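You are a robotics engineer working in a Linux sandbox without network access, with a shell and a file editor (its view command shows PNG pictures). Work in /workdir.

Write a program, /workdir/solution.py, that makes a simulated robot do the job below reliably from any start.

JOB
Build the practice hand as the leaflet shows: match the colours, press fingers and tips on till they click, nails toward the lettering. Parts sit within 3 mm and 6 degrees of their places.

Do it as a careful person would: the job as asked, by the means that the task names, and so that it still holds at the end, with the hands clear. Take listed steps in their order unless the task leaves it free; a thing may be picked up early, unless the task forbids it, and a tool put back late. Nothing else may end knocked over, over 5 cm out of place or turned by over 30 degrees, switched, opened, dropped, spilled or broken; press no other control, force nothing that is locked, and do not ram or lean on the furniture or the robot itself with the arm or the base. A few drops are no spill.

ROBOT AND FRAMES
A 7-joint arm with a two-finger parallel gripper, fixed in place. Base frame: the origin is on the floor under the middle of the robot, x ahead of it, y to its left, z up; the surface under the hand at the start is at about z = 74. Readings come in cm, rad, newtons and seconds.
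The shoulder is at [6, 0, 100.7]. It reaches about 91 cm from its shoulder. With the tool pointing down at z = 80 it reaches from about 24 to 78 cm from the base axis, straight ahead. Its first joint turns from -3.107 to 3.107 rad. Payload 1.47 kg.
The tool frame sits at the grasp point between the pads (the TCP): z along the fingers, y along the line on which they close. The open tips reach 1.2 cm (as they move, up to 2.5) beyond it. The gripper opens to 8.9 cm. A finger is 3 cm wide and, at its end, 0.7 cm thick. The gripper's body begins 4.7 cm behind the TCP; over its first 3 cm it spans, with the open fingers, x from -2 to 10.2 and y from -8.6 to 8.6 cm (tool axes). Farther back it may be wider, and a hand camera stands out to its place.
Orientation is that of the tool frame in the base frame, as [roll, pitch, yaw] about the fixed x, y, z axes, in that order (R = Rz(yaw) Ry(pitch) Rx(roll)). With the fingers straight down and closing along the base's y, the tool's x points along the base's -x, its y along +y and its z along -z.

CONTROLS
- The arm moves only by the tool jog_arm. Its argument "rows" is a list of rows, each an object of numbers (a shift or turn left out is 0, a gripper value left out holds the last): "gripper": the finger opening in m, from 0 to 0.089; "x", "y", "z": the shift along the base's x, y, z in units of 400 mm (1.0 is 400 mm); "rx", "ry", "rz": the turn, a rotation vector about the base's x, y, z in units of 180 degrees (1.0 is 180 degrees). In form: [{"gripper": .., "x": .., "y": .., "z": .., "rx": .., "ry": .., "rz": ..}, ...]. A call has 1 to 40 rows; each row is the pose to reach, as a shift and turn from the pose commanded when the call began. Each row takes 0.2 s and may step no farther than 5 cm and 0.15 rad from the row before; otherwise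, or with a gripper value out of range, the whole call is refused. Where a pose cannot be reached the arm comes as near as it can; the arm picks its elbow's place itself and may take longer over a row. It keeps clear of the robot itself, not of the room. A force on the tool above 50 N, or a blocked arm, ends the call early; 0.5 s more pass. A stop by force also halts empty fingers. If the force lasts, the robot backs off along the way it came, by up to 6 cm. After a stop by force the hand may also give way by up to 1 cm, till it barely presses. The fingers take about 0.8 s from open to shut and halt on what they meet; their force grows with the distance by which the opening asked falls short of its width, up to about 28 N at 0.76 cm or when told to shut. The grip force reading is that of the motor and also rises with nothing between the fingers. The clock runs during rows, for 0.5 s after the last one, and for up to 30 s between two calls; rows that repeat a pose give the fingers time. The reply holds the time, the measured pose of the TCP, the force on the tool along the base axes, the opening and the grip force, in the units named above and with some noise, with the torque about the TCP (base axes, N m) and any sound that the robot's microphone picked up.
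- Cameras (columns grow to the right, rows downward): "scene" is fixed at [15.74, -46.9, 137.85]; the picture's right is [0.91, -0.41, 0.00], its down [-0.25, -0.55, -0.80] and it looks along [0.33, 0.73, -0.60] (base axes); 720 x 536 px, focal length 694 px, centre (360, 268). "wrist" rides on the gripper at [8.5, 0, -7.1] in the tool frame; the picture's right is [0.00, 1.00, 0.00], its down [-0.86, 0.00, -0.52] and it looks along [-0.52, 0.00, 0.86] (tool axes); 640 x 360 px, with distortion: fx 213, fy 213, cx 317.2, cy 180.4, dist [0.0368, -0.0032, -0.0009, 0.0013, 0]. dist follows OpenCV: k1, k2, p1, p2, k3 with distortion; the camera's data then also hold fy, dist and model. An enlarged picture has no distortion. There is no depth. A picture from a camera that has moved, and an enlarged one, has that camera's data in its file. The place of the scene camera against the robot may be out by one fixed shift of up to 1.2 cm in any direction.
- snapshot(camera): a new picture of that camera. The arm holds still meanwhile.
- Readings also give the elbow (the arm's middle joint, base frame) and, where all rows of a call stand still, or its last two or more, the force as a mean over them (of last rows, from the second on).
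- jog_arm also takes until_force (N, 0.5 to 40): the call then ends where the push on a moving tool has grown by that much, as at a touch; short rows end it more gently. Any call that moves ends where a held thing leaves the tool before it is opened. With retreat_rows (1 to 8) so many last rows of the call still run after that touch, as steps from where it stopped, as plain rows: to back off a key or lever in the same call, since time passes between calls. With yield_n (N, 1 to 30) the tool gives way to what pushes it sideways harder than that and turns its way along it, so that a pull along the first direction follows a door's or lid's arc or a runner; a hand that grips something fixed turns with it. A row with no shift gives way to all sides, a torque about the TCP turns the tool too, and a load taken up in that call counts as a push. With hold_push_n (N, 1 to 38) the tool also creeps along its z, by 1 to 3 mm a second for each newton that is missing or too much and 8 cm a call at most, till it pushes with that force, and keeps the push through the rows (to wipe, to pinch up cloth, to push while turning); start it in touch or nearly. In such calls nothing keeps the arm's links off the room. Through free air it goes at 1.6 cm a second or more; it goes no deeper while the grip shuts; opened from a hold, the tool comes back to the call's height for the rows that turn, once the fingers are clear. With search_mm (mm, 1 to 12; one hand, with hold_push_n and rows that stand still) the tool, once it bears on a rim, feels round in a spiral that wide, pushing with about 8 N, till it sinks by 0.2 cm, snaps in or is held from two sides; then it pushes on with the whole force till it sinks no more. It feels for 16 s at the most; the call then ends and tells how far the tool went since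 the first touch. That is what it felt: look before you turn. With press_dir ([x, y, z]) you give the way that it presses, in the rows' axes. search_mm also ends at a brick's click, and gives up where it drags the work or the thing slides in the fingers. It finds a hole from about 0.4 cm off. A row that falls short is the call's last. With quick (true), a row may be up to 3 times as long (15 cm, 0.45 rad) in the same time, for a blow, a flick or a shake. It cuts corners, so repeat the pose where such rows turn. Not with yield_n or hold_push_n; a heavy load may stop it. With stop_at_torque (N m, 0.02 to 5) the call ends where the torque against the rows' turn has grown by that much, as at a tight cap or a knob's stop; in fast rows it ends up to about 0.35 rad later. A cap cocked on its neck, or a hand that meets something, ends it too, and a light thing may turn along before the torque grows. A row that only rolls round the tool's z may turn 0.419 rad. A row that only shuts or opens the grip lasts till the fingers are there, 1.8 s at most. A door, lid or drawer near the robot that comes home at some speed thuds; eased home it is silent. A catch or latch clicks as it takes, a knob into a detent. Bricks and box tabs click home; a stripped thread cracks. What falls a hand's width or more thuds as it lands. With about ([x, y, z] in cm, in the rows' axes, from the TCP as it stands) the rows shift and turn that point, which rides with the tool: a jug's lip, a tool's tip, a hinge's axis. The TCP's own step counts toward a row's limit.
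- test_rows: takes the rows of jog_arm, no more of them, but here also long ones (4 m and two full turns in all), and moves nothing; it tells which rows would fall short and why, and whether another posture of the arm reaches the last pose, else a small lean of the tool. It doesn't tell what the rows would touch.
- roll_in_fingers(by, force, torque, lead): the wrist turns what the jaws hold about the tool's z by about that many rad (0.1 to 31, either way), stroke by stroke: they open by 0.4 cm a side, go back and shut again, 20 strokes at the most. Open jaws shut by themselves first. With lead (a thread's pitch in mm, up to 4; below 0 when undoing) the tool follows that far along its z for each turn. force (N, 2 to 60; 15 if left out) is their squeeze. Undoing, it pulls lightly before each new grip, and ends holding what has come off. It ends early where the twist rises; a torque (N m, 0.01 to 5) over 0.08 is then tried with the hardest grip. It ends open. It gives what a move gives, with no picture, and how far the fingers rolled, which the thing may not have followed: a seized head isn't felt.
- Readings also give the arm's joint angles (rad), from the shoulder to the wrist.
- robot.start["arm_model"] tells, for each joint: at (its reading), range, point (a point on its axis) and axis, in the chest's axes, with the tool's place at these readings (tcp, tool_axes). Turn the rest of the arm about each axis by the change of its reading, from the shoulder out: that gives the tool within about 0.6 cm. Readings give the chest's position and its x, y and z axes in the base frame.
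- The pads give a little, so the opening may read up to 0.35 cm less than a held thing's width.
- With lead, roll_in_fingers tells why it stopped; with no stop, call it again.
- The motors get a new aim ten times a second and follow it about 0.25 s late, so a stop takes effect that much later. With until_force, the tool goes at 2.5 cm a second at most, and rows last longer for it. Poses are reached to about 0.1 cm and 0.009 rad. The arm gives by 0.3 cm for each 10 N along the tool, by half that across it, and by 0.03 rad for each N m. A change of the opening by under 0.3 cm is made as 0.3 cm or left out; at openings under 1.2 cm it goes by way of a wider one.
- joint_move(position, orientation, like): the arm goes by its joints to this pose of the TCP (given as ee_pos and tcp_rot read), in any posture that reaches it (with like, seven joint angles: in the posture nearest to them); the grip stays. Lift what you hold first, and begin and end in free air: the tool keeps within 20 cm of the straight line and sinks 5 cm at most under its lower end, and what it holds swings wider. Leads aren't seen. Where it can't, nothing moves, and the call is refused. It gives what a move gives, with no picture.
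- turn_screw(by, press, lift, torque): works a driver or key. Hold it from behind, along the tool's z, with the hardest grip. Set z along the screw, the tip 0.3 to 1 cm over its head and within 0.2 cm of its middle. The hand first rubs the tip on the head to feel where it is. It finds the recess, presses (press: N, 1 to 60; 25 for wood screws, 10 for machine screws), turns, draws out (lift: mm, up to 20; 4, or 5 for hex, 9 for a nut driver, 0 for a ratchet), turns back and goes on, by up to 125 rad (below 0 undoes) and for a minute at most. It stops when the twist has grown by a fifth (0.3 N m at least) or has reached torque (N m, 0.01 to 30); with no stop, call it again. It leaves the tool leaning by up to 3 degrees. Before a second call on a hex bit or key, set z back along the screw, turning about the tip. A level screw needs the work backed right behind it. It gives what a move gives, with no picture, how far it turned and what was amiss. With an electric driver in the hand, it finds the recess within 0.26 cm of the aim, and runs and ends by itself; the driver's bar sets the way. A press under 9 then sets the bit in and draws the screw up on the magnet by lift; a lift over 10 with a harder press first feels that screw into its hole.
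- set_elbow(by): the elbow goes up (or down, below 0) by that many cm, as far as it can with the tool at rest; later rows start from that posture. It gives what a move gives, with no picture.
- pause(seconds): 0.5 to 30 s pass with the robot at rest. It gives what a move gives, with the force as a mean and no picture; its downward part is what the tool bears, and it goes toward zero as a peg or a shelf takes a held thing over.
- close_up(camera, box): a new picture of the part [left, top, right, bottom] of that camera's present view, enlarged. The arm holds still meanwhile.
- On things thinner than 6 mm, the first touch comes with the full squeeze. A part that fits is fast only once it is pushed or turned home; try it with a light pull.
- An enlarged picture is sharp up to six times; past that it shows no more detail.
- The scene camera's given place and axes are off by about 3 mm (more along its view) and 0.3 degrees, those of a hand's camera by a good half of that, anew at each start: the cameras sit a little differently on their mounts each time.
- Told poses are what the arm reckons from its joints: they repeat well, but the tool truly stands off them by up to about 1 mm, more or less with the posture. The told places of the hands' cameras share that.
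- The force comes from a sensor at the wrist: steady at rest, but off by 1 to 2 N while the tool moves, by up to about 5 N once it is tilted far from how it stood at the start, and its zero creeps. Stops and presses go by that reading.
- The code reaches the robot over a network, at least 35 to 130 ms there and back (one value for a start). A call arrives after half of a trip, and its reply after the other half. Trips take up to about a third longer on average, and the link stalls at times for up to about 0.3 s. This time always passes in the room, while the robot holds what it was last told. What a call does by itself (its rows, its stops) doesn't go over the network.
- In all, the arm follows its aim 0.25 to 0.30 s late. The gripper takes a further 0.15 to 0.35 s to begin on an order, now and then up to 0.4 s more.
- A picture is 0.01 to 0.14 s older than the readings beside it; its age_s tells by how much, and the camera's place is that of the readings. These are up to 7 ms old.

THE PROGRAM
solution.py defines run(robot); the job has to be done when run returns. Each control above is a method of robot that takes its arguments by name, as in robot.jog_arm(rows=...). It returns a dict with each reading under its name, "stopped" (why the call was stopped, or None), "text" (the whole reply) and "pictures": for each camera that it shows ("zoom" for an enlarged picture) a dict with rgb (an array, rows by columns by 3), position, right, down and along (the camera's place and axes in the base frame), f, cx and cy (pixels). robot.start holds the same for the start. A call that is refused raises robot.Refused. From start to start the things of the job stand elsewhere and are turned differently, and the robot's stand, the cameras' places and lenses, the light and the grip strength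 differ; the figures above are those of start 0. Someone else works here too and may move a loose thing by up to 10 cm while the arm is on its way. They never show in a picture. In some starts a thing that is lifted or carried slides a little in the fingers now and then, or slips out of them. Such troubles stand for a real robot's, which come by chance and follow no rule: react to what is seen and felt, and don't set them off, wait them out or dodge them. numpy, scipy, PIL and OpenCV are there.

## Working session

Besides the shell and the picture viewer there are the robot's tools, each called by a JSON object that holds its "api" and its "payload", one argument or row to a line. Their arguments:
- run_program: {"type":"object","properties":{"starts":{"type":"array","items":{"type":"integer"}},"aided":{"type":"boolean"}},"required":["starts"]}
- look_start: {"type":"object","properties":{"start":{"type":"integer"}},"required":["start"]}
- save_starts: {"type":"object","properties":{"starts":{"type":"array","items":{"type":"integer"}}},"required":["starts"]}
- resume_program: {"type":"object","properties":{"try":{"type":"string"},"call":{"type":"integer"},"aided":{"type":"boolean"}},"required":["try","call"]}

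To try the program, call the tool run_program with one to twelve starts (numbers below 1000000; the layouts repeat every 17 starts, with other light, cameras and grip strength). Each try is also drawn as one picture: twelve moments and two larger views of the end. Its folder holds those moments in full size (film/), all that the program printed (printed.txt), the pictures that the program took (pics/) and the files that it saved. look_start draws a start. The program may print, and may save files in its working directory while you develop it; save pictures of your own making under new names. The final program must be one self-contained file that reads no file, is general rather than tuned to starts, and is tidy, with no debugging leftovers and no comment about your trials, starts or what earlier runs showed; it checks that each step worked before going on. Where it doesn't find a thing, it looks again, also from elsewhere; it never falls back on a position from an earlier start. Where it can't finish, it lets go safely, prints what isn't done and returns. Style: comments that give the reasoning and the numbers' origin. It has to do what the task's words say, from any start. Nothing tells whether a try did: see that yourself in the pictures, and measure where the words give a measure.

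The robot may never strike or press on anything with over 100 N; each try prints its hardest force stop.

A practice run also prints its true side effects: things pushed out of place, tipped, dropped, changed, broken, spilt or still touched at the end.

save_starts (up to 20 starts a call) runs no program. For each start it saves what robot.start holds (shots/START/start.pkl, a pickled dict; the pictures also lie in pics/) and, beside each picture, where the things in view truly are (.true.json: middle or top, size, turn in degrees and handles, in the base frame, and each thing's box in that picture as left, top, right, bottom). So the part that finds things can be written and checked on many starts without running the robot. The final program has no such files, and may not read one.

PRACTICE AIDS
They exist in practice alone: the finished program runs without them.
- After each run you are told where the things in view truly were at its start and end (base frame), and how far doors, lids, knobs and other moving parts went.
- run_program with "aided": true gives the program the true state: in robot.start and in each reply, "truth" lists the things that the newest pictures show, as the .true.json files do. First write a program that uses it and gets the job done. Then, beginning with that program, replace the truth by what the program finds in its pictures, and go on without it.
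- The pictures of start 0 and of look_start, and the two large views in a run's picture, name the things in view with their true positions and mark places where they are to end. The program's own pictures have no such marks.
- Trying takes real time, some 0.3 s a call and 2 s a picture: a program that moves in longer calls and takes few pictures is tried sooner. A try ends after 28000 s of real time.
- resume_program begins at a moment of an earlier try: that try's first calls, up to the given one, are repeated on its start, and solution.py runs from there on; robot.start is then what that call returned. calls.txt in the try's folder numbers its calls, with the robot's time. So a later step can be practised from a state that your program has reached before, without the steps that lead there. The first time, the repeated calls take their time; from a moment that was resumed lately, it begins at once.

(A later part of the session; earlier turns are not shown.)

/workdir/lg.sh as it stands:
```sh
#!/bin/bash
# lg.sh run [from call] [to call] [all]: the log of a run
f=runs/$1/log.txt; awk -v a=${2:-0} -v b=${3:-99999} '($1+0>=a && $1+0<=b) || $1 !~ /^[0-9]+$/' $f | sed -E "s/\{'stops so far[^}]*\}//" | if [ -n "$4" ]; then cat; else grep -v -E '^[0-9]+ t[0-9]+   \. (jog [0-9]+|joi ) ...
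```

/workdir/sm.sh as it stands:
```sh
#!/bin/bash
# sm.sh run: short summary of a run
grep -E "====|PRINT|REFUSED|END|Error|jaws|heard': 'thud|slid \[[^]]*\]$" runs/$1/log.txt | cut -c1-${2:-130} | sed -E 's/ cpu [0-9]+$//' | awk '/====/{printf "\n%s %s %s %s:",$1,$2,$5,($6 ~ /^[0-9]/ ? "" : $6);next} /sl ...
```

{"api": "run_program", "payload": {
  "starts": [170,172,173,177],
  "aided": true
}}

```text
start 170: the program ran to its end; ended at 911 s after 785 calls; force stops 0; side effects: none; picture: runs/031_start170/film.png
truly, at the start (base frame, cm): hand base middle [44.6, 25.9, 76.7], turned -130.0 degrees; wrist ring middle [55.6, 42.6, 75.5], turned 13.0 degrees; plastic palm middle [54.2, 54.1, 79.8], turned -83.0 degrees; plastic thumb middle [52.5, 1.3, 75.8], turned -45.0 degrees; red nailed fingertip middle [48.2, -0.4, 75.7], turned 47.0 degrees; orange pegged finger middle [39.0, 1.1, 75.7], turned 152.0 degrees; orange nailed fingertip middle [49.1, -5.4, 75.6], turned -12.0 degrees; green pegged finger middle [54.8, 7.4, 75.7], turned -150.0 degrees; green nailed fingertip middle [50.5, -11.1, 74.9], turned 48.0 degrees; blue pegged finger middle [55.8, -3.0, 77.7], turned -90.0 degrees; blue nailed fingertip middle [42.8, 11.9, 75.6], turned 88.0 degrees; purple pegged finger middle [50.8, 6.0, 76.7], turned -90.0 degrees; purple nailed fingertip middle [55.1, -13.2, 74.7], turned 38.0 degrees; parts board middle [48.0, 3.0, 74.8], turned -90.0 degrees
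truly, at the end (base frame, cm): hand base middle [44.6, 25.9, 76.7], turned -130.0 degrees; wrist ring middle [44.7, 25.9, 76.5], turned 50.0 degrees; plastic palm middle [45.5, 26.9, 82.2], turned -130.0 degrees; plastic thumb middle [48.6, 30.6, 84.5], turned 146.0 degrees; red nailed fingertip middle [48.6, 30.7, 86.8], turned -128.0 degrees; orange pegged finger middle [46.8, 28.4, 88.9], turned 143.0 degrees; orange nailed fingertip middle [46.8, 28.4, 92.2], turned -129.0 degrees; green pegged finger middle [45.4, 26.7, 89.5], turned -22.0 degrees; green nailed fingertip middle [45.3, 26.8, 93.4], turned -129.0 degrees; blue pegged finger middle [43.9, 25.0, 89.1], turned -43.0 degrees; blue nailed fingertip middle [43.9, 25.1, 92.7], turned -129.0 degrees; purple pegged finger middle [42.5, 23.4, 88.2], turned -52.0 degrees; purple nailed fingertip middle [42.5, 23.4, 90.8], turned -129.0 degrees; parts board middle [48.0, 47.5, 75.2], turned -90.0 degrees
The hand is built.

start 172: the program ran to its end; ended at 1123 s after 952 calls; force stops 0; side effects: none; picture: runs/031_start172/film.png
truly, at the start (base frame, cm): hand base middle [49.6, 19.7, 76.7], turned -35.0 degrees; wrist ring middle [45.6, 51.0, 75.5], turned -29.0 degrees; plastic palm middle [50.1, 37.9, 79.8], turned 167.0 degrees; plastic thumb middle [47.3, 1.6, 75.8], turned -68.0 degrees; red nailed fingertip middle [40.8, 1.0, 76.6], turned -90.0 degrees; orange pegged finger middle [45.0, -17.2, 74.9], turned 73.0 degrees; orange nailed fingertip middle [51.9, -3.5, 75.6], turned -39.0 degrees; green pegged finger middle [40.4, 5.2, 75.7], turned -156.0 degrees; green nailed fingertip middle [37.3, -3.2, 75.6], turned -65.0 degrees; blue pegged finger middle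 [52.2, -7.6, 75.7], turned -62.0 degrees; blue nailed fingertip middle [52.0, 4.9, 75.6], turned -24.0 degrees; purple pegged finger middle [56.1, -14.3, 74.8], turned -53.0 degrees; purple nailed fingertip middle [45.6, -10.1, 75.5], turned -88.0 degrees
truly, at the end (base frame, cm): hand base middle [49.7, 19.7, 76.7], turned -35.0 degrees; wrist ring middle [49.6, 19.7, 76.5], turned -35.0 degrees; plastic palm middle [48.5, 20.4, 82.2], turned -33.0 degrees; plastic thumb middle [44.5, 23.1, 84.5], turned 103.0 degrees; red nailed fingertip middle [44.4, 23.0, 86.8], turned -35.0 degrees; orange pegged finger middle [46.9, 21.5, 88.9], turned -165.0 degrees; orange nailed fingertip middle [46.9, 21.4, 92.2], turned -34.0 degrees; green pegged finger middle [48.7, 20.3, 89.5], turned 93.0 degrees; green nailed fingertip middle [48.7, 20.2, 93.4], turned -33.0 degrees; blue pegged finger middle [50.6, 19.1, 89.1], turned 29.0 degrees; blue nailed fingertip middle [50.6, 19.0, 92.7], turned -34.0 degrees; purple pegged finger middle [52.4, 17.9, 88.2], turned 42.0 degrees; purple nailed fingertip middle [52.4, 17.8, 90.9], turned -33.0 degrees; practice hand leaflet middle [75.5, 21.7, 87.3], turned -89.0 degrees; parts board middle [48.0, -2.0, 74.8], turned -90.0 degrees; parts board middle [47.6, 42.4, 75.2], turned -91.0 degrees
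Trying again: the purple finger has moved
The hand is built.

start 173: the program ran to its end; ended at 1229 s after 1017 calls; force stops 0; side effects: none; picture: runs/031_start173/film.png
truly, at the start (base frame, cm): hand base middle [26.3, 53.0, 76.7], turned 127.0 degrees; wrist ring middle [24.4, 75.4, 75.5], turned 150.0 degrees; plastic palm middle [14.4, 82.9, 79.8], turned -66.0 degrees; plastic thumb middle [50.6, 25.5, 75.0], turned -29.0 degrees; red nailed fingertip middle [51.7, 46.9, 75.7], turned 16.0 degrees; orange pegged finger middle [45.3, 49.0, 75.7], turned -132.0 degrees; orange nailed fingertip middle [43.4, 45.6, 75.6], turned 45.0 degrees; green pegged finger middle [45.3, 55.7, 75.7], turned 13.0 degrees; green nailed fingertip middle [56.1, 33.4, 74.8], turned 92.0 degrees; blue pegged finger middle [60.6, 35.5, 74.9], turned 50.0 degrees; blue nailed fingertip middle [34.3, 37.0, 75.6], turned -68.0 degrees; purple pegged finger middle [59.8, 40.4, 74.8], turned -23.0 degrees; purple nailed fingertip middle [45.2, 42.2, 75.5], turned -1.0 degrees
truly, at the end (base frame, cm): hand base middle [26.3, 53.0, 76.7], turned 127.0 degrees; wrist ring middle [26.3, 53.0, 76.5], turned 126.0 degrees; plastic palm middle [27.1, 51.9, 82.2], turned 126.0 degrees; plastic thumb middle [29.9, 47.9, 84.5], turned 23.0 degrees; red nailed fingertip middle [29.9, 48.0, 86.8], turned 126.0 degrees; orange pegged finger middle [28.2, 50.3, 88.9], turned -134.0 degrees; orange nailed fingertip middle [28.2, 50.3, 92.2], turned 128.0 degrees; green pegged finger middle [26.9, 52.1, 89.5], turned 18.0 degrees; green nailed fingertip middle [26.9, 52.1, 93.4], turned 126.0 degrees; blue pegged finger middle [25.6, 53.9, 89.1], turned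 -18.0 degrees; blue nailed fingertip middle [25.7, 53.9, 92.7], turned 126.0 degrees; purple pegged finger middle [24.3, 55.7, 88.2], turned 82.0 degrees; purple nailed fingertip middle [24.4, 55.7, 90.8], turned 128.0 degrees; practice hand leaflet middle [53.4, 71.7, 87.3], turned -48.0 degrees; parts board middle [45.9, 43.1, 74.8], turned -45.0 degrees; parts board middle [14.5, 74.6, 75.2], turned -45.0 degrees
The hand is built.

start 177: the program ran to its end; ended at 1232 s after 1069 calls; force stops 0; side effects: none; picture: runs/031_start177/film.png
truly, at the start (base frame, cm): hand base middle [18.9, 54.6, 76.7], turned -130.0 degrees; wrist ring middle [2.0, 65.0, 75.5], turned 128.0 degrees; plastic palm middle [13.2, 70.3, 79.8], turned -67.0 degrees; plastic thumb middle [52.1, 33.7, 75.0], turned 59.0 degrees; red nailed fingertip middle [47.5, 30.2, 74.9], turned 93.0 degrees; orange pegged finger middle [29.8, 36.2, 75.7], turned -39.0 degrees; orange nailed fingertip middle [31.3, 28.7, 75.6], turned 80.0 degrees; green pegged finger middle [21.7, 42.7, 75.3], turned -105.0 degrees; green nailed fingertip middle [36.2, 22.4, 74.8], turned -48.0 degrees; blue pegged finger middle [40.9, 35.2, 75.7], turned -62.0 degrees; blue nailed fingertip middle [29.2, 41.9, 76.6], turned -45.0 degrees; purple pegged finger middle [36.1, 45.7, 75.6], turned 142.0 degrees; purple nailed fingertip middle [25.0, 35.5, 75.5], turned -134.0 degrees; parts board middle [35.4, 39.6, 74.8], turned -45.0 degrees; parts board middle [5.4, 70.8, 75.2], turned -52.0 degrees
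truly, at the end (base frame, cm): hand base middle [18.9, 54.7, 76.7], turned -130.0 degrees; wrist ring middle [18.9, 54.7, 76.5], turned 50.0 degrees; plastic palm middle [19.8, 55.7, 82.2], turned -130.0 degrees; plastic thumb middle [22.9, 59.4, 84.5], turned 4.0 degrees; red nailed fingertip middle [22.8, 59.4, 86.9], turned -128.0 degrees; orange pegged finger middle [21.0, 57.2, 88.9], turned 2.0 degrees; orange nailed fingertip middle [21.0, 57.2, 92.2], turned -130.0 degrees; green pegged finger middle [19.6, 55.5, 89.5], turned -132.0 degrees; green nailed fingertip middle [19.6, 55.5, 93.4], turned -130.0 degrees; blue pegged finger middle [18.2, 53.8, 89.1], turned -65.0 degrees; blue nailed fingertip middle [18.2, 53.8, 92.7], turned -129.0 degrees; purple pegged finger middle [16.8, 52.1, 88.2], turned -169.0 degrees; purple nailed fingertip middle [16.8, 52.1, 90.8], turned -131.0 degrees; practice hand leaflet middle [38.9, 75.4, 87.3], turned -44.0 degrees; parts board middle [5.4, 70.8, 75.2], turned -52.0 degrees
Trying again: stopped in row 5: the held thing left the tool; the commanded pose is now the measured one
Trying again: stopped in row 3: the held thing left the tool; the commanded pose is now the measured one
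Trying again: stopped in row 13: the held thing left the tool; the commanded pose is now the measured one
The hand is built.
```

```bash
cd /workdir; for s in 170 172 173 177; do echo "## $s"; ./sm.sh 031_start$s 150; done
```

```text
## 170

0 t0 ring :
      11 t15 jaws 0.76 [-0.06 0.14 0.14] [0.05,-0.03,0.00]
75 t84 palm : [0.01,-0.05,0.02]
141 t161 red finger: [0.08,0.06,-0.04]
236 t275 red tip: [0.09,0.11,0.77]
301 t351 orange finger: [-0.00,0.06,0.09]
368 t432 green finger: [0.04,0.04,0.15]
434 t512 blue finger: [-0.01,0.04,0.11]
470 t557 purple finger: [-0.03,0.07,0.05]
505 t597 orange tip: [-0.02,-0.00,0.63]
571 t674 green tip: [0.06,0.09,0.90]
640 t752 blue tip: [0.03,0.03,0.66]
705 t826 purple tip: [0.01,0.03,0.77]
770 t900 None :
      785 t911 PRINT The hand is built.
      785 t911 END
## 172

0 t0 ring :
      10 t13 jaws 0.79 [0.11 -0.06 -0.15] [0.02,-0.05,0.12]
87 t97 palm : [0.01,0.02,0.03]
121 t135 red finger: [0.02,0.08,0.09]
187 t211 red tip: [0.05,0.11,0.82]
248 t282 orange finger: [0.01,0.04,0.13]
313 t357 green finger: [-0.01,0.01,0.13]
381 t444 blue finger: [0.00,0.03,0.12]
447 t522 purple finger:
      465 t538 PRINT Trying again: the purple finger has moved [0.03,0.06,0.10]
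532 t616 orange tip: [0.06,0.11,0.80]
600 t700 green tip: [0.05,0.03,0.64]
671 t788 blue tip: [0.04,-0.05,0.90]
742 t876 purple tip: [0.04,0.02,0.61]
862 t1016 None :
      952 t1123 PRINT The hand is built.
      952 t1123 END
## 173

0 t0 ring :
      9 t10 jaws 0.72 [-0.20 0.04 0.42] [-0.07,0.02,0.08]
102 t118 palm : [0.02,0.01,-0.01]
137 t167 red finger: [0.11,0.03,0.03]
204 t245 red tip: [0.03,0.02,0.90]
285 t348 orange finger: [0.04,0.01,0.09]
352 t431 green finger: [0.10,0.06,0.13]
447 t551 blue finger: [0.01,-0.03,0.08]
540 t660 purple finger: [0.04,-0.01,0.08]
632 t767 orange tip: [0.04,0.04,0.56]
702 t855 green tip: [0.05,0.09,0.89]
800 t972 blue tip: [-0.00,0.09,0.63]
899 t1094 purple tip: [0.01,0.12,0.81]
972 t1191 None :
      1017 t1229 PRINT The hand is built.
      1017 t1229 END
## 177

0 t0 ring :
      10 t12 jaws 0.80 [0.02 -0.04 -0.04] [0.00,0.09,0.02]
142 t155 palm :
      158 t173 PRINT Trying again: stopped in row 5: the held thing left the tool; the commanded pose is now the measured one
      160 t177   . jog 3  [13.73 55.90 107.11] F [-0.2 -0.2 0.1] o 0.00 21.80  stopped in row 3: the held thing left the tool {'heard': 'thud'}
      160 t177 PRINT Trying again: stopped in row 3: the held thing left the tool; the commanded pose is now the measured one [0.05,0.01,0.02]
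297 t335 red finger: [0.06,0.12,-0.01]
364 t413 red tip: [0.03,0.08,0.52]
431 t487 orange finger: [0.01,0.07,0.12]
495 t560 green finger: [0.01,0.04,0.16]
563 t647 blue finger: [-0.01,0.08,0.14]
628 t727 purple finger: [0.04,0.01,0.12]
701 t820 orange tip: [0.02,0.12,0.84]
766 t894 green tip:
      816 t949 PRINT Trying again: stopped in row 13: the held thing left the tool; the commanded pose is now the measured one [0.02,0.09,0.87]
920 t1076 blue tip: [-0.07,0.04,0.60]
956 t1117 purple tip: [-0.00,0.08,0.74]
1021 t1191 None :
      1069 t1232 PRINT The hand is built.
      1069 t1232 END
```

{"api": "run_program", "payload": {
  "starts": [180,181,182,184,186],
  "aided": true
}}

```text
start 180: the program ran to its end; ended at 1375 s after 1209 calls; force stops 0; side effects: none; picture: runs/032_start180/film.png
truly, at the start (base frame, cm): hand base middle [49.0, 26.0, 76.7], turned -17.0 degrees; wrist ring middle [41.5, 40.4, 75.5], turned 145.0 degrees; plastic palm middle [44.3, 53.2, 79.8], turned 87.0 degrees; plastic thumb middle [45.0, -0.8, 75.8], turned -57.0 degrees; red nailed fingertip middle [57.0, -10.9, 74.9], turned 12.0 degrees; orange pegged finger middle [50.6, 2.4, 75.9], turned 96.0 degrees; orange nailed fingertip middle [44.7, -8.1, 74.9], turned -120.0 degrees; green pegged finger middle [45.6, 14.3, 74.9], turned -86.0 degrees; green nailed fingertip middle [51.3, -9.7, 74.8], turned 147.0 degrees; blue pegged finger middle [53.1, -5.7, 75.7], turned -107.0 degrees; blue nailed fingertip middle [35.9, 6.7, 75.6], turned -17.0 degrees; purple pegged finger middle [55.9, 0.2, 75.6], turned -128.0 degrees; purple nailed fingertip middle [37.2, -2.2, 75.5], turned 138.0 degrees; parts board middle [48.0, 3.0, 74.8], turned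 -90.0 degrees; practice hand leaflet middle [75.6, 33.0, 87.3], turned -99.0 degrees; parts board middle [44.4, 46.9, 75.2], turned -93.0 degrees
truly, at the end (base frame, cm): hand base middle [49.0, 26.0, 76.7], turned -17.0 degrees; wrist ring middle [49.0, 26.0, 76.5], turned 163.0 degrees; plastic palm middle [47.6, 26.4, 82.2], turned -17.0 degrees; plastic thumb middle [43.0, 27.8, 84.5], turned -83.0 degrees; red nailed fingertip middle [43.0, 27.8, 86.8], turned -18.0 degrees; orange pegged finger middle [45.8, 27.0, 88.9], turned -115.0 degrees; orange nailed fingertip middle [45.8, 27.0, 92.2], turned -17.0 degrees; green pegged finger middle [47.9, 26.4, 89.5], turned 118.0 degrees; green nailed fingertip middle [47.9, 26.3, 93.4], turned -16.0 degrees; blue pegged finger middle [50.0, 25.7, 89.1], turned 150.0 degrees; blue nailed fingertip middle [50.0, 25.7, 92.7], turned -17.0 degrees; purple pegged finger middle [52.1, 25.1, 88.2], turned -123.0 degrees; purple nailed fingertip middle [52.1, 25.1, 90.8], turned -18.0 degrees; practice hand leaflet middle [75.6, 33.0, 87.3], turned -99.0 degrees; parts board middle [48.0, 3.1, 74.8], turned -90.0 degrees
Trying again: the ring has moved
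Trying again: stopped in row 3: the force on the tool changed by as much as was asked; the commanded pose now lies on the row's line, as far along as the tool got
Trying again: the ring does not go on
Trying again: the ring does not go on
Trying again: the ring does not go on
Trying again: the ring does not go on
Trying again: the ring does not go on
Trying again: the ring does not go on
Trying again: the ring does not go on
Trying again: the ring does not go on
Trying again: stopped in row 3: the held thing left the tool; the commanded pose is now the measured one
Trying again: stopped in row 7: the held thing left the tool; the commanded pose is now the measured one
The hand is built.

start 181: the program ran to its end; ended at 440 s after 481 calls; force stops 0; side effects: ph thumb on the floor; picture: runs/032_start181/film.png
truly, at the start (base frame, cm): hand base middle [48.7, 22.3, 76.7], turned 166.0 degrees; wrist ring middle [39.2, 39.3, 75.3], turned -35.0 degrees; plastic palm middle [49.5, 49.9, 79.8], turned 157.0 degrees; plastic thumb middle [43.7, -3.8, 75.8], turned -105.0 degrees; red nailed fingertip middle [57.7, -17.4, 74.9], turned -62.0 degrees; orange pegged finger middle [50.9, -2.1, 75.7], turned 98.0 degrees; orange nailed fingertip middle [47.1, -13.8, 74.8], turned -97.0 degrees; green pegged finger middle [59.5, 5.6, 75.7], turned -28.0 degrees; green nailed fingertip middle [55.2, -14.2, 74.9], turned 169.0 degrees; blue pegged finger middle [56.7, -11.5, 75.7], turned 1.0 degrees; blue nailed fingertip middle [33.6, 4.5, 74.9], turned -88.0 degrees; purple pegged finger middle [47.3, -3.9, 75.7], turned 173.0 degrees; purple nailed fingertip middle [42.9, -17.5, 74.8], turned -149.0 degrees; parts board middle [48.0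, -2.0, 74.8], turned -90.0 degrees; practice hand leaflet middle [75.6, 16.3, 87.3], turned -93.0 degrees
truly, at the end (base frame, cm): hand base middle [48.7, 22.3, 76.7], turned 166.0 degrees; wrist ring middle [48.7, 22.4, 76.5], turned 166.0 degrees; plastic palm middle [50.1, 22.0, 82.2], turned 166.0 degrees; red nailed fingertip middle [57.7, -17.4, 74.9], turned -62.0 degrees; orange pegged finger middle [50.9, -2.1, 75.7], turned 98.0 degrees; orange nailed fingertip middle [47.1, -13.8, 74.8], turned -97.0 degrees; green pegged finger middle [60.4, 5.1, 75.7], turned -32.0 degrees; green nailed fingertip middle [55.2, -14.2, 74.9], turned 169.0 degrees; blue pegged finger middle [56.7, -11.5, 75.7], turned 1.0 degrees; blue nailed fingertip middle [33.6, 4.5, 74.9], turned -88.0 degrees; purple pegged finger middle [47.3, -3.9, 75.7], turned 173.0 degrees; purple nailed fingertip middle [42.9, -17.5, 74.8], turned -149.0 degrees
Trying again: too little room to take the red finger that way
Trying again: too little room to take the red finger that way
Trying again: stopped in row 12: the held thing left the tool; the commanded pose is now the measured one
Trying again: the red finger is not to be seen
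Trying again: the red finger is not to be seen
Trying again: the arm falls short
Trying again: the arm falls short
Trying again: the arm falls short
Trying again: the arm falls short
Trying again: the arm falls short
Trying again: the arm falls short
Trying again: the arm falls short
Trying again: the arm falls short
Trying again: the arm falls short
Trying again: the arm falls short
Trying again: the arm falls short
Trying again: the arm falls short
Trying again: the arm falls short
Trying again: the arm falls short
Trying again: the arm falls short
Trying again: the arm falls short
Trying again: the arm falls short
Trying again: the arm falls short
Trying again: the arm falls short
Trying again: the arm falls short
Trying again: the arm falls short
Trying again: the arm falls short
Trying again: the arm falls short
Trying again: the arm falls short
Trying again: the arm falls short
Trying again: the arm falls short
Trying again: the arm falls short
Trying again: the arm falls short
Trying again: the arm falls short
Trying again: the arm falls short
Trying again: the arm falls short
Trying again: the arm falls short
Trying again: the arm falls short
Trying again: the arm falls short
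Trying again: the arm falls short
Trying again: the arm falls short
Trying again: the arm falls short
Giving up: too many tries
Not done: red finger, red tip, orange finger, green finger, blue finger, purple finger, orange tip, green tip, blue tip, purple tip

start 182: the program ran to its end; ended at 1093 s after 903 calls; force stops 0; side effects: none; picture: runs/032_start182/film.png
truly, at the start (base frame, cm): hand base middle [13.8, 55.1, 76.7], turned 83.0 degrees; wrist ring middle [-0.9, 61.3, 75.5], turned -55.0 degrees; plastic palm middle [-0.6, 75.4, 79.8], turned -35.0 degrees; plastic thumb middle [37.9, 37.9, 75.8], turned 168.0 degrees; red nailed fingertip middle [24.6, 40.1, 76.6], turned -45.0 degrees; orange pegged finger middle [38.2, 25.4, 74.9], turned -88.0 degrees; orange nailed fingertip middle [34.5, 51.6, 75.6], turned -47.0 degrees; green pegged finger middle [27.7, 31.6, 75.7], turned 65.0 degrees; green nailed fingertip middle [42.9, 34.4, 74.8], turned 25.0 degrees; blue pegged finger middle [44.5, 40.8, 75.5], turned 24.0 degrees; blue nailed fingertip middle [34.2, 59.6, 74.9], turned 93.0 degrees; purple pegged finger middle [50.0, 40.0, 74.8], turned -176.0 degrees; purple nailed fingertip middle [40.3, 31.9, 74.7], turned 34.0 degrees; parts board middle [31.8, 43.1, 74.8], turned -45.0 degrees
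truly, at the end (base frame, cm): hand base middle [13.8, 55.1, 76.7], turned 83.0 degrees; wrist ring middle [13.8, 55.0, 76.5], turned -97.0 degrees; plastic palm middle [13.6, 53.7, 82.2], turned 84.0 degrees; plastic thumb middle [13.1, 48.9, 84.5], turned -34.0 degrees; red nailed fingertip middle [13.1, 48.9, 86.9], turned 83.0 degrees; orange pegged finger middle [13.4, 51.8, 88.9], turned -7.0 degrees; orange nailed fingertip middle [13.5, 51.8, 92.2], turned 83.0 degrees; green pegged finger middle [13.7, 54.0, 89.5], turned -31.0 degrees; green nailed fingertip middle [13.7, 53.9, 93.4], turned 83.0 degrees; blue pegged finger middle [13.9, 56.1, 89.1], turned -140.0 degrees; blue nailed fingertip middle [13.9, 56.1, 92.7], turned 81.0 degrees; purple pegged finger middle [14.1, 58.3, 88.2], turned 7.0 degrees; purple nailed fingertip middle [14.2, 58.4, 90.9], turned 84.0 degrees; practice hand leaflet middle [37.2, 76.5, 87.3], turned -45.0 degrees; parts board middle [31.8, 43.1, 74.8], turned -45.0 degrees
Trying again: the purple tip has moved
The hand is built.

start 184: the program ran to its end; ended at 1038 s after 890 calls; force stops 0; side effects: none; picture: runs/032_start184/film.png
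truly, at the start (base frame, cm): hand base middle [22.0, 55.9, 76.7], turned 39.0 degrees; wrist ring middle [9.1, 63.3, 75.5], turned 130.0 degrees; plastic palm middle [2.2, 70.8, 79.8], turned 26.0 degrees; plastic thumb middle [48.4, 30.5, 75.0], turned -67.0 degrees; red nailed fingertip middle [44.6, 33.2, 74.9], turned -63.0 degrees; orange pegged finger middle [41.0, 41.3, 75.7], turned -10.0 degrees; orange nailed fingertip middle [46.6, 45.3, 75.6], turned -35.0 degrees; green pegged finger middle [33.4, 52.1, 75.5], turned -177.0 degrees; green nailed fingertip middle [31.2, 37.3, 75.6], turned 170.0 degrees; blue pegged finger middle [54.2, 36.9, 74.9], turned 59.0 degrees; blue nailed fingertip middle [39.6, 55.1, 75.6], turned 51.0 degrees; purple pegged finger middle [37.0, 44.9, 75.6], turned -20.0 degrees; purple nailed fingertip middle [34.5, 39.0, 75.5], turned -102.0 degrees; parts board middle [38.9, 43.1, 74.8], turned -45.0 degrees
truly, at the end (base frame, cm): hand base middle [22.0, 55.9, 76.7], turned 39.0 degrees; wrist ring middle [21.9, 55.9, 76.5], turned -140.0 degrees; plastic palm middle [20.8, 55.0, 82.2], turned 39.0 degrees; plastic thumb middle [17.1, 52.0, 84.5], turned -64.0 degrees; red nailed fingertip middle [17.1, 51.9, 86.8], turned 40.0 degrees; orange pegged finger middle [19.4, 53.8, 88.9], turned -156.0 degrees; orange nailed fingertip middle [19.4, 53.8, 92.2], turned 38.0 degrees; green pegged finger middle [21.1, 55.2, 89.5], turned -111.0 degrees; green nailed fingertip middle [21.1, 55.1, 93.4], turned 40.0 degrees; blue pegged finger middle [22.8, 56.6, 89.1], turned -109.0 degrees; blue nailed fingertip middle [22.8, 56.5, 92.7], turned 39.0 degrees; purple pegged finger middle [24.5, 58.0, 88.2], turned -66.0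 degrees; purple nailed fingertip middle [24.5, 57.9, 90.8], turned 39.0 degrees; practice hand leaflet middle [41.5, 77.8, 87.3], turned -49.0 degrees; parts board middle [38.9, 43.1, 74.8], turned -45.0 degrees; parts board middle [10.2, 75.2, 75.2], turned -54.0 degrees
The hand is built.

start 186: the program ran to its end; ended at 979 s after 864 calls; force stops 0; side effects: none; picture: runs/032_start186/film.png
truly, at the start (base frame, cm): hand base middle [18.1, 61.5, 76.7], turned 89.0 degrees; wrist ring middle [1.2, 70.1, 75.5], turned 160.0 degrees; plastic palm middle [-3.7, 78.1, 79.8], turned 66.0 degrees; plastic thumb middle [32.1, 40.1, 75.8], turned -136.0 degrees; red nailed fingertip middle [24.6, 40.1, 76.6], turned -45.0 degrees; orange pegged finger middle [39.3, 39.4, 75.7], turned -140.0 degrees; orange nailed fingertip middle [45.3, 38.7, 74.8], turned 139.0 degrees; green pegged finger middle [22.7, 28.6, 74.9], turned 29.0 degrees; green nailed fingertip middle [28.8, 35.9, 76.6], turned -45.0 degrees; blue pegged finger middle [40.0, 30.4, 74.9], turned -9.0 degrees; blue nailed fingertip middle [30.2, 53.8, 75.6], turned -57.0 degrees; purple pegged finger middle [35.5, 50.4, 75.6], turned 53.0 degrees; purple nailed fingertip middle [28.5, 45.1, 75.5], turned -89.0 degrees; parts board middle [31.8, 43.1, 74.8], turned -45.0 degrees
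truly, at the end (base frame, cm): hand base middle [18.1, 61.5, 76.7], turned 89.0 degrees; wrist ring middle [18.1, 61.6, 76.5], turned 87.0 degrees; plastic palm middle [18.1, 60.2, 82.2], turned 88.0 degrees; plastic thumb middle [17.9, 55.4, 84.5], turned -33.0 degrees; red nailed fingertip middle [17.9, 55.4, 86.8], turned 85.0 degrees; orange pegged finger middle [18.0, 58.3, 88.9], turned -148.0 degrees; orange nailed fingertip middle [18.0, 58.3, 92.2], turned 86.0 degrees; green pegged finger middle [18.1, 60.5, 89.5], turned 106.0 degrees; green nailed fingertip middle [18.1, 60.4, 93.4], turned 88.0 degrees; blue pegged finger middle [18.2, 62.7, 89.1], turned 42.0 degrees; blue nailed fingertip middle [18.2, 62.6, 92.7], turned 84.0 degrees; purple pegged finger middle [18.2, 64.8, 88.2], turned 68.0 degrees; purple nailed fingertip middle [18.3, 64.9, 90.9], turned 88.0 degrees; practice hand leaflet middle [33.7, 80.7, 87.3], turned -45.0 degrees; parts board middle [0.4, 74.6, 75.2], turned -45.0 degrees; parts board middle [31.8, 43.1, 74.8], turned -45.0 degrees
The hand is built.
```

```bash
cd /workdir; ./sm.sh 032_start181 120 | head -14; grep -n "left the tool" runs/032_start181/log.txt | head -2 | cut -c1-200;  n=$(grep "left the tool" runs/032_start181/log.txt | head -1 | cut -d' ' -f1); ./lg.sh 032_start181 $((n-45)) $((n+6)) all | cut -c1-170
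```

```text
0 t0 ring :
      10 t13 jaws 0.76 [0.01 0.02 -0.14] [0.02,0.00,0.05]
112 t121 palm : [0.01,0.00,0.01]
143 t155 red finger:
      157 t168 PRINT Trying again: too little room to take the red finger that way
      171 t180 PRINT Trying again: too little room to take the red finger that way
      219 t231   . jog 12  [44.01 13.74 93.60] F [0.9 0.2 0.8] o 0.00 21.50  stopped in row 12: the held thing left the tool {
      219 t231 PRINT Trying again: stopped in row 12: the held thing left the tool; the commanded pose is now the measured one
      220 t233   . jog 7  [43.95 13.72 105.53] F [1.1 0.1 0.6] o 0.00 21.30   {'heard': 'thud, thud'}
      295 t284 PRINT Trying again: the red finger is not to be seen
      371 t344 PRINT Trying again: the red finger is not to be seen
      444 t408 PRINT Trying again: the arm falls short
      445 t408 PRINT Trying again: the arm falls short
263:219 t231   . jog 12  [44.01 13.74 93.60] F [0.9 0.2 0.8] o 0.00 21.50  stopped in row 12: the held thing left the tool {'heard': 'thud'}
264:219 t231 PRINT Trying again: stopped in row 12: the held thing left the tool; the commanded pose is now the measured one
177 t186   . jog 3  [43.37 -3.45 87.07] F [-0.5 0.0 -0.4] o 2.71 0.10   
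177 t186  travelled 3 [-0.1 -0.2 -0.0 2.5 -0.0 0.8 0.4] [0.4 -0.0 -0.4 -0.0 -0.1 0.0 0.1]
178 t188   . pau  {'seconds': 0.5} [43.37 -3.46 87.05] F [0.0 0.0 0.0] o 2.71 0.00   
181 t188 confirm red finger q 1.00 v2 moved [0.02 0.01 0.03] 5.2 T(0) d[0.02 0.01 0.02] tilt 94/94 yaw -120/-105
181 t188 cfm purple finger q 0.93 v2 moved [0.01 -0.02 0.09] 1.4 T(0) d[-0.04 -0.07 -0.05] tilt 91/92 yaw 0/173
181 t188 cfm orange finger q 0.87 v2 moved [-0.00 -0.03 0.09] 5.6 T(0) d[0.01 -0.03 0.01] tilt 90/91 yaw 99/98
181 t188 cfm orange tip q 0.87 v1 moved [-0.01 0.02 -0.01] 0.7 T(0) d[-0.09 0.02 0.04] tilt 90/91 yaw -100/-97
181 t188 cfm blue tip q 0.89 v2 moved [0.06 -0.04 0.04] 1.9 T(0) d[0.11 0.05 -0.01] tilt 90/91 yaw -87/-88
181 t188 cfm purple tip q 0.71 v2 moved [0.01 -0.05 0.00] 1.5 T(0) d[0.01 0.10 0.27] tilt 77/91 yaw 177/-149
181 t188 grasp red finger shift merit -3.48 lean 16 camz -0.28 w 2.14 open 2.94 q [-0.1 0.2 -0.0 2.4 0.1 0.8 0.3]
182 t190   . jog 1  [43.38 -3.46 87.05] F [-0.2 0.2 -0.3] o 3.00 0.10   
183 t192   . jog 4  [42.94 -3.34 80.86] F [-0.4 -0.3 0.0] o 3.00 0.20   
183 t192  travelled 4 [-0.1 0.1 -0.0 2.4 0.1 0.9 0.3] [0.5 0.0 -0.5 -0.0 0.1 0.0 -0.1]
184 t193   . pau  {'seconds': 0.5} [42.92 -3.37 80.89] F [-0.3 -0.1 0.2] o 3.00 0.00   
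185 t193 confirm red finger q 0.98 v1 moved [0.01 -0.02 -0.03] 2.4 T(0) d[0.03 -0.01 -0.01] tilt 93/94 yaw -120/-105
185 t193 grasp red finger shift merit -3.48 lean 15 camz -0.25 w 2.14 open 3.33 q [-0.1 0.2 -0.0 2.4 0.1 0.8 0.3]
186 t195   . jog 1  [42.84 -3.28 81.03] F [-0.2 -0.1 0.2] o 3.31 0.00   
187 t197   . jog 7 {'until_force': 4.0} [42.89 -3.29 78.06] F [-0.1 -0.2 0.4] o 3.31 0.00   
188 t198   . jog 1  [42.89 -3.30 78.07] F [-0.5 0.0 0.3] o 2.09 28.00   
189 t199   . jog 2  [42.85 -3.35 80.00] F [-0.2 -0.1 0.1] o 2.09 28.00   
190 t200   . pau  {'seconds': 0.5} [42.86 -3.34 79.98] F [-0.2 -0.2 0.0] o 2.09 27.60   
191 t200 held red finger q 1.00 slid [-0.02 0.00 0.01] turned [1.1 -0.1 -0.0] T(0) d[-0.01 -0.01 -0.00] tilt 93/94 yaw -120/-106
191 t200   == step red finger 4 cpu 26
192 t204   . jog 11  [41.56 11.92 79.30] F [-0.1 -0.2 0.1] o 2.09 28.60   
192 t204 cfm travelled 11 [0.3 0.1 -0.0 2.4 0.1 0.8 0.2] [0.3 0.0 -0.3 0.0 0.1 0.0 -0.0]
193 t205   . pau  {'seconds': 0.5} [41.58 11.94 79.35] F [0.1 0.1 0.4] o 2.09 27.90   
194 t205 held red finger q 0.99 slid [-0.00 0.00 0.00] turned [0.4 -0.1 -0.1] T(0) d[-0.06 -0.06 -0.09] tilt 90/91 yaw -90/-86
195 t206   . jog 2 {'until_force': 5.0} [41.56 11.95 78.73] F [-0.4 0.1 0.4] o 2.09 28.30   
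196 t208   . jog 11 {'until_force': 3.0} [41.57 11.91 77.23] F [-0.5 -0.4 0.9] o 2.09 28.10  stopped in row 8: FORCE 
196 t208 set down [-0.01 -0.02 -0.08]
197 t209   . jog 1  [41.57 11.91 77.23] F [-0.3 -0.1 0.0] o 3.12 0.00   
198 t210   . jog 2  [41.53 11.95 80.30] F [0.3 0.0 0.4] o 3.12 0.10   
198 t210   == step red finger 5 cpu 26
199 t212   . jog 4  [36.02 11.99 86.26] F [-0.2 0.0 0.1] o 3.12 0.00   
199 t212 cfm travelled 4 [0.4 -0.5 0.0 2.9 -0.2 0.5 0.6] [0.1 0.0 -0.1 -0.0 -0.1 0.0 0.1]
200 t213   . pau  {'seconds': 0.5} [36.03 11.99 86.23] F [-0.1 -0.2 -0.3] o 3.12 0.00   
204 t214   . jog 2  [42.21 11.95 86.33] F [-0.3 -0.1 0.0] o 3.12 0.10   
204 t214 cfm travelled 2 [0.3 -0.1 -0.0 2.5 -0.0 0.8 0.3] [0.2 -0.0 -0.2 -0.0 -0.0 0.0 0.0]
205 t215   . pau  {'seconds': 0.5} [42.16 11.94 86.33] F [-0.1 -0.1 -0.1] o 3.12 0.10   
208 t215 confirm red finger q 0.99 v2 moved [0.10 0.05 -0.12] 4.1 T(0) d[0.04 -0.04 -0.04] tilt 94/94 yaw -91/-76
208 t215 cfm blue tip q 0.81 v2 moved [-0.13 0.04 -0.02] 11.2 T(0) d[-0.02 0.10 -0.03] tilt 91/91 yaw -86/-88
208 t215 cfm purple finger q 0.84 v2 moved [-0.02 0.01 -0.03] 0.7 T(0) d[-0.07 -0.06 -0.08] tilt 90/92 yaw 0/173
208 t215 grasp red finger stand merit 0.43 lean 29 camz -0.48 w 2.14 open 3.33 q [0.3 0.4 -0.0 2.1 0.1 1.1 0.2]
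209 t217   . jog 1  [42.16 11.94 86.33] F [0.1 0.0 -0.1] o 3.41 0.00   
210 t219   . jog 5  [43.53 11.97 79.96] F [-0.1 -0.2 0.8] o 3.41 0.10   
210 t219 cfm travelled 5 [0.3 0.4 -0.0 2.0 0.1 1.2 0.2] [0.2 0.0 -0.3 -0.0 0.1 0.0 -0.1]
211 t220   . pau  {'seconds': 0.5} [43.51 11.95 79.94] F [0.1 -0.1 0.7] o 3.41 0.10   
212 t220 confirm red finger q 0.99 v1 moved [0.02 -0.02 0.04] 1.1 T(0) d[0.06 -0.07 -0.00] tilt 93/94 yaw -90/-76
212 t220 grasp red finger stand merit 0.44 lean 28 camz -0.47 w 2.14 open 3.33 q [0.3 0.4 -0.0 2.1 0.1 1.1 0.2]
213 t221   . jog 1  [43.42 11.91 80.06] F [-0.1 -0.1 0.7] o 3.41 0.00   
214 t223   . jog 7 {'until_force': 4.0} [43.36 11.93 76.98] F [0.1 -0.1 0.7] o 3.41 0.10   
215 t225   . jog 1  [43.36 11.93 76.98] F [0.1 0.0 0.8] o 2.09 28.10   
216 t226   . jog 2  [43.45 11.95 79.05] F [0.0 -0.4 0.8] o 2.09 27.90   
217 t227   . pau  {'seconds': 0.5} [43.40 11.95 78.97] F [0.2 -0.2 0.7] o 2.09 27.60   
218 t227 held red finger q 0.99 slid [-0.02 -0.01 -0.00] turned [-0.2 -0.0 -0.0] T(0) d[-0.01 -0.06 -0.00] tilt 93/94 yaw -90/-76
218 t227   == step red finger 6 cpu 27
219 t231   . jog 12  [44.01 13.74 93.60] F [0.9 0.2 0.8] o 0.00 21.50  stopped in row 12: the held thing left the tool {'heard': 'thud'}
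219 t231 PRINT Trying again: stopped in row 12: the held thing left the tool; the commanded pose is now the measured one
219 t231   == step red finger 7 cpu 28
220 t233   . jog 7  [43.95 13.72 105.53] F [1.1 0.1 0.6] o 0.00 21.30   {'heard': 'thud, thud'}
221 t235   . jog 9  [38.66 11.86 107.06] F [0.0 0.1 -0.5] o 0.00 21.70   
221 t235  travelled 9 [0.3 -0.7 -0.0 2.5 -0.0 1.1 0.0] [0.3 -0.0 -0.2 -0.0 -0.2 0.0 0.2]
222 t236   . pau  {'seconds': 0.5} [38.69 11.89 107.07] F [-0.1 -0.1 -0.4] o 0.00 21.30   
```

View /workdir/runs/032_start181/film.png

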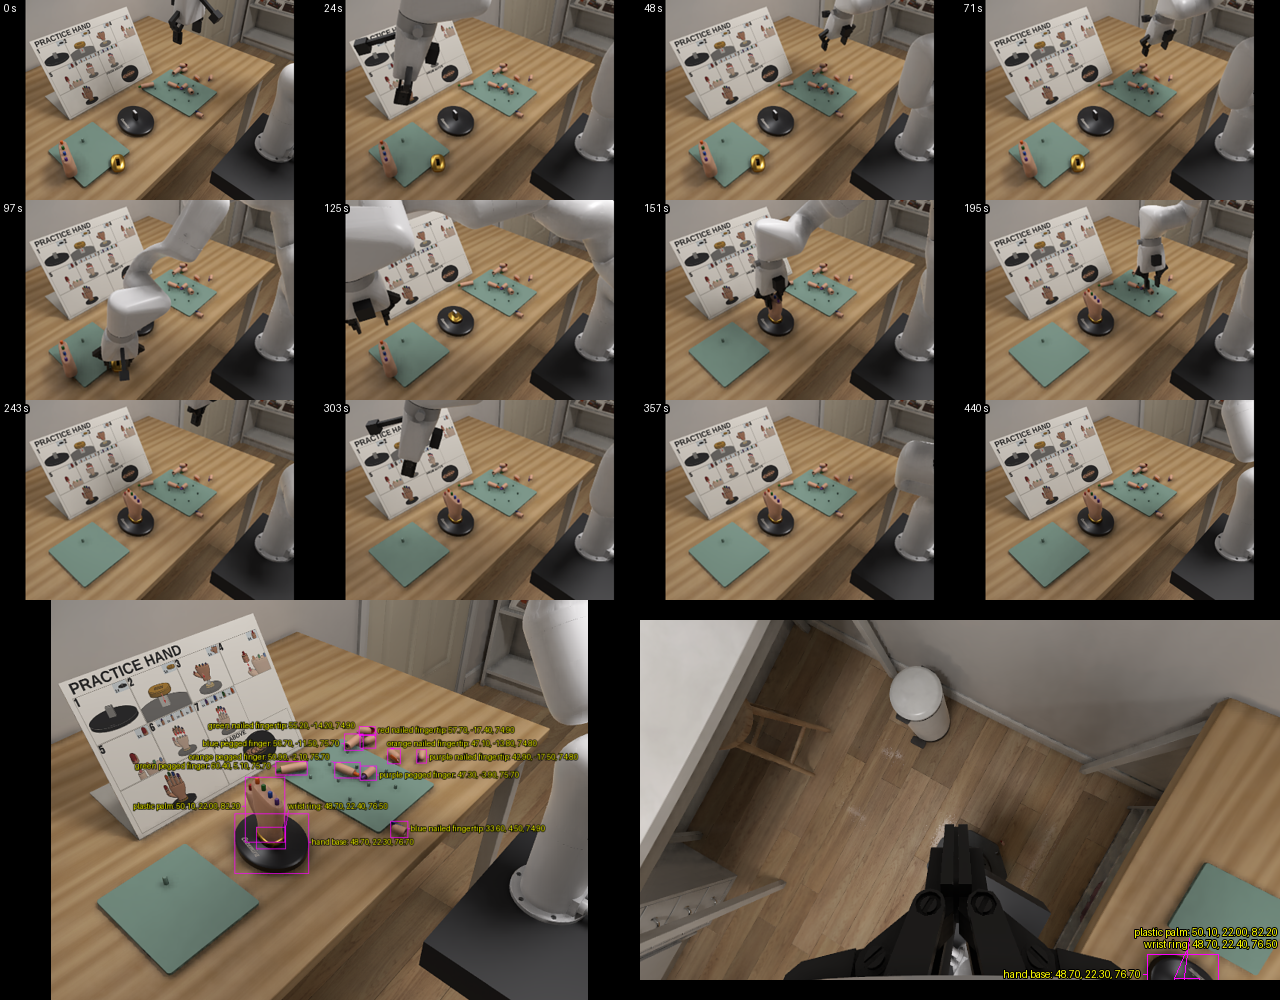

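```bash
cd /workdir && ./lg.sh 031_start177 150 164 all | cut -c1-170; echo ...; ./lg.sh 031_start177 808 819 all | cut -c1-170;  grep -h "recognise" runs/031_start177/log.txt | awk '$1>160 && $1<200 || $1>816 && $1<850' | cut -c1-150
```

```text
150 t163   . pau  {'seconds': 0.5} [13.77 68.93 87.26] F [0.0 0.2 0.2] o 4.75 0.10   
151 t163 cfm palm q 0.92 v1 moved [0.04 0.03 0.01] 0.1 T(0) d[0.06 -0.03 0.05] tilt 0/0 yaw -67/-67
151 t163 grasp palm fit merit -0.40 lean 0 camz -0.00 w 3.20 open 4.80 q [1.4 1.0 0.0 1.0 -0.0 1.2 -0.5]
152 t164   . jog 1  [13.76 69.05 87.25] F [-0.2 -0.1 0.1] o 4.75 0.10   
153 t167   . jog 11 {'until_force': 4.0} [13.77 69.06 82.22] F [-0.1 0.2 0.1] o 4.75 0.00   
154 t169   . jog 1  [13.77 69.07 82.23] F [0.0 0.1 0.1] o 3.07 28.20   
155 t170   . jog 2  [13.73 68.98 84.20] F [-0.3 0.1 -1.5] o 3.07 27.50   
156 t171   . pau  {'seconds': 0.5} [13.74 69.02 84.28] F [-0.3 -0.2 -1.4] o 3.07 27.70   
157 t171 held palm q 0.92 slid [0.04 0.01 -0.01] turned [0.0 0.1 0.2] T(0) d[0.10 -0.04 0.01] tilt 0/0 yaw -67/-67
157 t171   == step palm 2 cpu 21
158 t173   . jog 10  [14.52 61.38 87.06] F [0.3 0.6 1.3] o 1.75 27.50  stopped in row 5: the held thing left the tool 
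158 t173 PRINT Trying again: stopped in row 5: the held thing left the tool; the commanded pose is now the measured one
158 t173   == step palm 3 cpu 21
159 t176   . jog 10  [14.50 61.35 106.04] F [-0.1 -0.7 -1.5] o 1.75 27.70   
160 t177   . jog 3  [13.73 55.90 107.11] F [-0.2 -0.2 0.1] o 0.00 21.80  stopped in row 3: the held thing left the tool {'heard': 'thud'}
160 t177 PRINT Trying again: stopped in row 3: the held thing left the tool; the commanded pose is now the measured one
161 t182   . jog 11 {'until_force': 15} [13.75 55.91 117.08] F [0.0 -0.2 -0.5] o 0.00 22.70   
161 t182   == step palm 4 cpu 21
162 t183   . pau  {'seconds': 0.5} [13.75 55.91 117.10] F [-0.1 0.0 -0.3] o 0.00 21.90   
164 t185   . jog 6  [19.38 49.56 107.01] F [-0.2 0.1 0.0] o 0.00 21.90   
164 t185 cfm travelled 6 [1.3 -0.2 0.0 2.0 -0.0 0.9 0.0] [0.2 -0.0 -0.2 0.0 -0.0 -0.0 0.0]
...
808 t938   . pau  {'seconds': 0.5} [39.89 23.55 79.90] F [0.1 0.2 0.0] o 2.93 0.10   
809 t938 confirm green tip q 0.73 v1 moved [-0.04 0.02 0.07] 3.8 T(0) d[0.07 0.01 0.05] tilt 93/92 yaw -42/-35
809 t938 grasp green tip stand merit -0.96 lean 39 camz -0.62 w 1.88 open 3.08 q [0.5 0.2 0.0 2.6 2.1 0.4 0.6]
810 t940   . jog 2  [39.87 23.79 79.92] F [0.1 0.3 0.1] o 2.93 0.00   
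811 t942   . jog 7 {'until_force': 4.0} [39.89 23.74 76.95] F [0.2 0.2 0.7] o 2.93 0.50   
812 t943   . jog 1  [39.86 23.76 76.98] F [-0.7 0.6 1.2] o 1.85 27.80   
813 t944   . jog 2  [39.85 23.74 78.91] F [0.1 0.4 -0.2] o 1.85 28.10   
814 t945   . pau  {'seconds': 0.5} [39.87 23.73 78.90] F [-0.1 0.3 -0.1] o 1.85 27.50   
815 t945 held green tip q 0.95 slid [-0.02 0.04 -0.01] turned [-4.3 0.5 2.8] T(0) d[0.04 0.01 0.09] tilt 92/92 yaw -35/-35
815 t945   == step green tip 4 cpu 64
816 t949   . jog 14  [40.23 22.88 78.34] F [-0.1 0.3 0.2] o 0.00 21.90  stopped in row 13: the held thing left the tool 
816 t949 PRINT Trying again: stopped in row 13: the held thing left the tool; the commanded pose is now the measured one
816 t949   == step green tip 5 cpu 64
817 t952   . jog 14  [40.22 22.84 105.40] F [-0.1 0.1 -0.1] o 0.00 21.80   
818 t954   . jog 9  [36.71 22.34 108.73] F [0.1 0.6 0.0] o 0.00 22.10   
819 t957   . jog 8  [35.69 19.78 107.02] F [0.2 0.6 0.0] o 0.00 21.20   
819 t957 cfm travelled 17 [0.6 -0.7 0.0 2.5 -0.0 1.0 0.0] [-0.1 -0.0 0.1 -0.0 0.0 0.0 -0.0]
196 t201 recognise base [0.78, 0.62] T(0) d[-0.00 0.10 -0.04] tilt 0/0 yaw 51/-130
196 t201 recognise palm [0.96] T(0) d[-0.05 0.08 0.08] tilt 94/94 yaw -41/-41
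196 t201 recognise red finger [0.91, 0.4, 0.25] T(0) d[0.06 0.07 -0.01] tilt 90/94 yaw -29/59
196 t201 recognise orange finger [0.96] T(0) d[-0.01 0.07 0.14] tilt 93/91 yaw -44/-39
196 t201 recognise green finger [0.93, 0.24] T(0) d[-0.01 -0.02 0.02] tilt 103/101 yaw 74/-105
196 t201 recognise blue finger [0.97] T(0) d[0.03 0.06 0.06] tilt 91/91 yaw 121/-62
196 t201 recognise purple finger [0.88, 0.46] T(0) d[-0.05 0.02 0.02] tilt 95/92 yaw 131/142
196 t201 recognise red tip [0.77, 0.77, 0.76, 0.41] T(0) d[-0.05 -0.00 0.06] tilt 88/93 yaw 107/93
196 t201 recognise orange tip [0.9, 0.86, 0.35, 0.35] T(0) d[-0.06 0.01 0.06] tilt 90/92 yaw 89/80
196 t201 recognise green tip [0.69, 0.57, 0.54, 0.34] T(0) d[-0.05 0.20 0.23] tilt 92/92 yaw -49/-48
196 t201 recognise blue tip [0.83, 0.81, 0.74, 0.38] T(0) d[-0.04 0.07 -0.04] tilt 0/0 yaw -40/-45
196 t201 recognise purple tip [0.9, 0.84, 0.74, 0.36] T(0) d[0.00 0.06 0.08] tilt 92/92 yaw -139/-134
196 t201 recognise green tip [0.69, 0.57, 0.54, 0.34] T(0) d[-0.05 0.20 0.23] tilt 92/92 yaw -49/-48
199 t214 recognise green tip [0.94, 0.51] T(0) d[-0.08 0.00 -0.13] tilt 92/92 yaw -47/-48
825 t958 recognise green tip [0.85, 0.75, 0.56] T(0) d[0.01 0.02 -0.93] tilt 89/91 yaw 79/83
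```

```bash
cd /workdir && ./sm.sh 032_start180 120 | cut -c1-150; for n in $(grep "PRINT.*left the tool" runs/032_start180/log.txt | cut -d' ' -f1); do ./lg.sh 032_start180 $((n-3)) $((n+1)) all | cut -c1-170; echo; done
```

```text
0 t0 ring :
      10 t12 jaws 0.72 [-0.08 0.09 0.02]
      67 t70 PRINT Trying again: the ring has moved
      96 t105 PRINT Trying again: stopped in row 3: the force on the tool changed by as much as was asked; the commanded pose  [0.04,0.03,4.09]
      108 t115 PRINT Trying again: the ring does not go on [0.00,0.01,3.98]
      120 t126 PRINT Trying again: the ring does not go on [0.02,0.13,3.90]
      132 t135 PRINT Trying again: the ring does not go on [0.00,-0.11,3.88]
      144 t146 PRINT Trying again: the ring does not go on [0.20,-0.06,3.86]
      156 t156 PRINT Trying again: the ring does not go on [-0.10,0.03,3.85]
      168 t166 PRINT Trying again: the ring does not go on [0.08,0.40,3.42]
      181 t178 PRINT Trying again: the ring does not go on [-0.26,0.13,3.65]
      255 t256 PRINT Trying again: the ring does not go on [0.03,-0.06,0.05]
271 t271 palm : [0.05,0.00,0.00]
305 t309 red finger: [-0.01,0.02,0.09]
398 t416 red tip:
      454 t486   . jog 3  [42.73 27.91 90.36] F [0.2 -0.1 0.5] o 0.00 23.10  stopped in row 3: the held thing left the tool {'
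      454 t486 PRINT Trying again: stopped in row 3: the held thing left the tool; the commanded pose is now the measured one [-0.07,0.05,0.84]
535 t573 orange finger: [0.01,0.04,0.09]
601 t650 green finger: [-0.00,0.01,0.11]
695 t769 blue finger: [-0.00,0.04,0.14]
789 t886 purple finger: [0.08,-0.02,0.27]
855 t965 orange tip:
      926 t1042 PRINT Trying again: stopped in row 7: the held thing left the tool; the commanded pose is now the measured one [0.01,0.06,0.85]
992 t1115 green tip: [-0.06,-0.01,0.67]
1057 t1190 blue tip: [0.06,0.05,0.84]
1124 t1279 purple tip: [0.15,-0.00,0.81]
1193 t1362 None :
      1209 t1375 PRINT The hand is built.
      1209 t1375 END
451 t485   . pau  {'seconds': 0.5} [35.19 30.17 93.45] F [0.6 -0.3 0.1] o 2.08 28.00   
452 t485 cfm base q 0.96 v1 moved [0.01 0.01 -0.00] 0.1 T(0) d[-0.08 0.10 -0.01] tilt 0/0 yaw -16/-17
453 t485 confirm red finger q 0.98 v1 moved [-0.01 0.03 0.01] 0.0 T(0) d[-0.09 0.10 -0.07] tilt 0/0 yaw -16/-82
454 t486   . jog 3  [42.73 27.91 90.36] F [0.2 -0.1 0.5] o 0.00 23.10  stopped in row 3: the held thing left the tool {'heard': 'thud, thud'}
454 t486 PRINT Trying again: stopped in row 3: the held thing left the tool; the commanded pose is now the measured one
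454 t486   == step red tip 5 cpu 39
455 t488   . jog 8  [42.70 27.88 105.32] F [0.1 -0.3 0.1] o 0.00 22.50   

923 t1039   . jog 2  [40.88 -13.34 78.74] F [0.7 -0.5 0.2] o 1.84 28.20   
924 t1040   . pau  {'seconds': 0.5} [40.88 -13.36 78.72] F [0.7 -0.6 -0.2] o 1.84 28.00   
925 t1040 held orange tip q 0.96 slid [0.03 -0.01 0.02] turned [-1.0 -0.6 -0.2] T(0) d[-0.01 0.06 -0.05] tilt 1/0 yaw 30/29
925 t1040   == step orange tip 6 cpu 77
926 t1042   . jog 13  [47.08 7.30 87.89] F [0.9 -0.6 -0.1] o 0.00 22.70  stopped in row 7: the held thing left the tool 
926 t1042 PRINT Trying again: stopped in row 7: the held thing left the tool; the commanded pose is now the measured one
926 t1042   == step orange tip 7 cpu 77
927 t1045   . jog 10  [47.02 7.29 105.81] F [0.8 -0.5 0.2] o 0.00 22.00   
```

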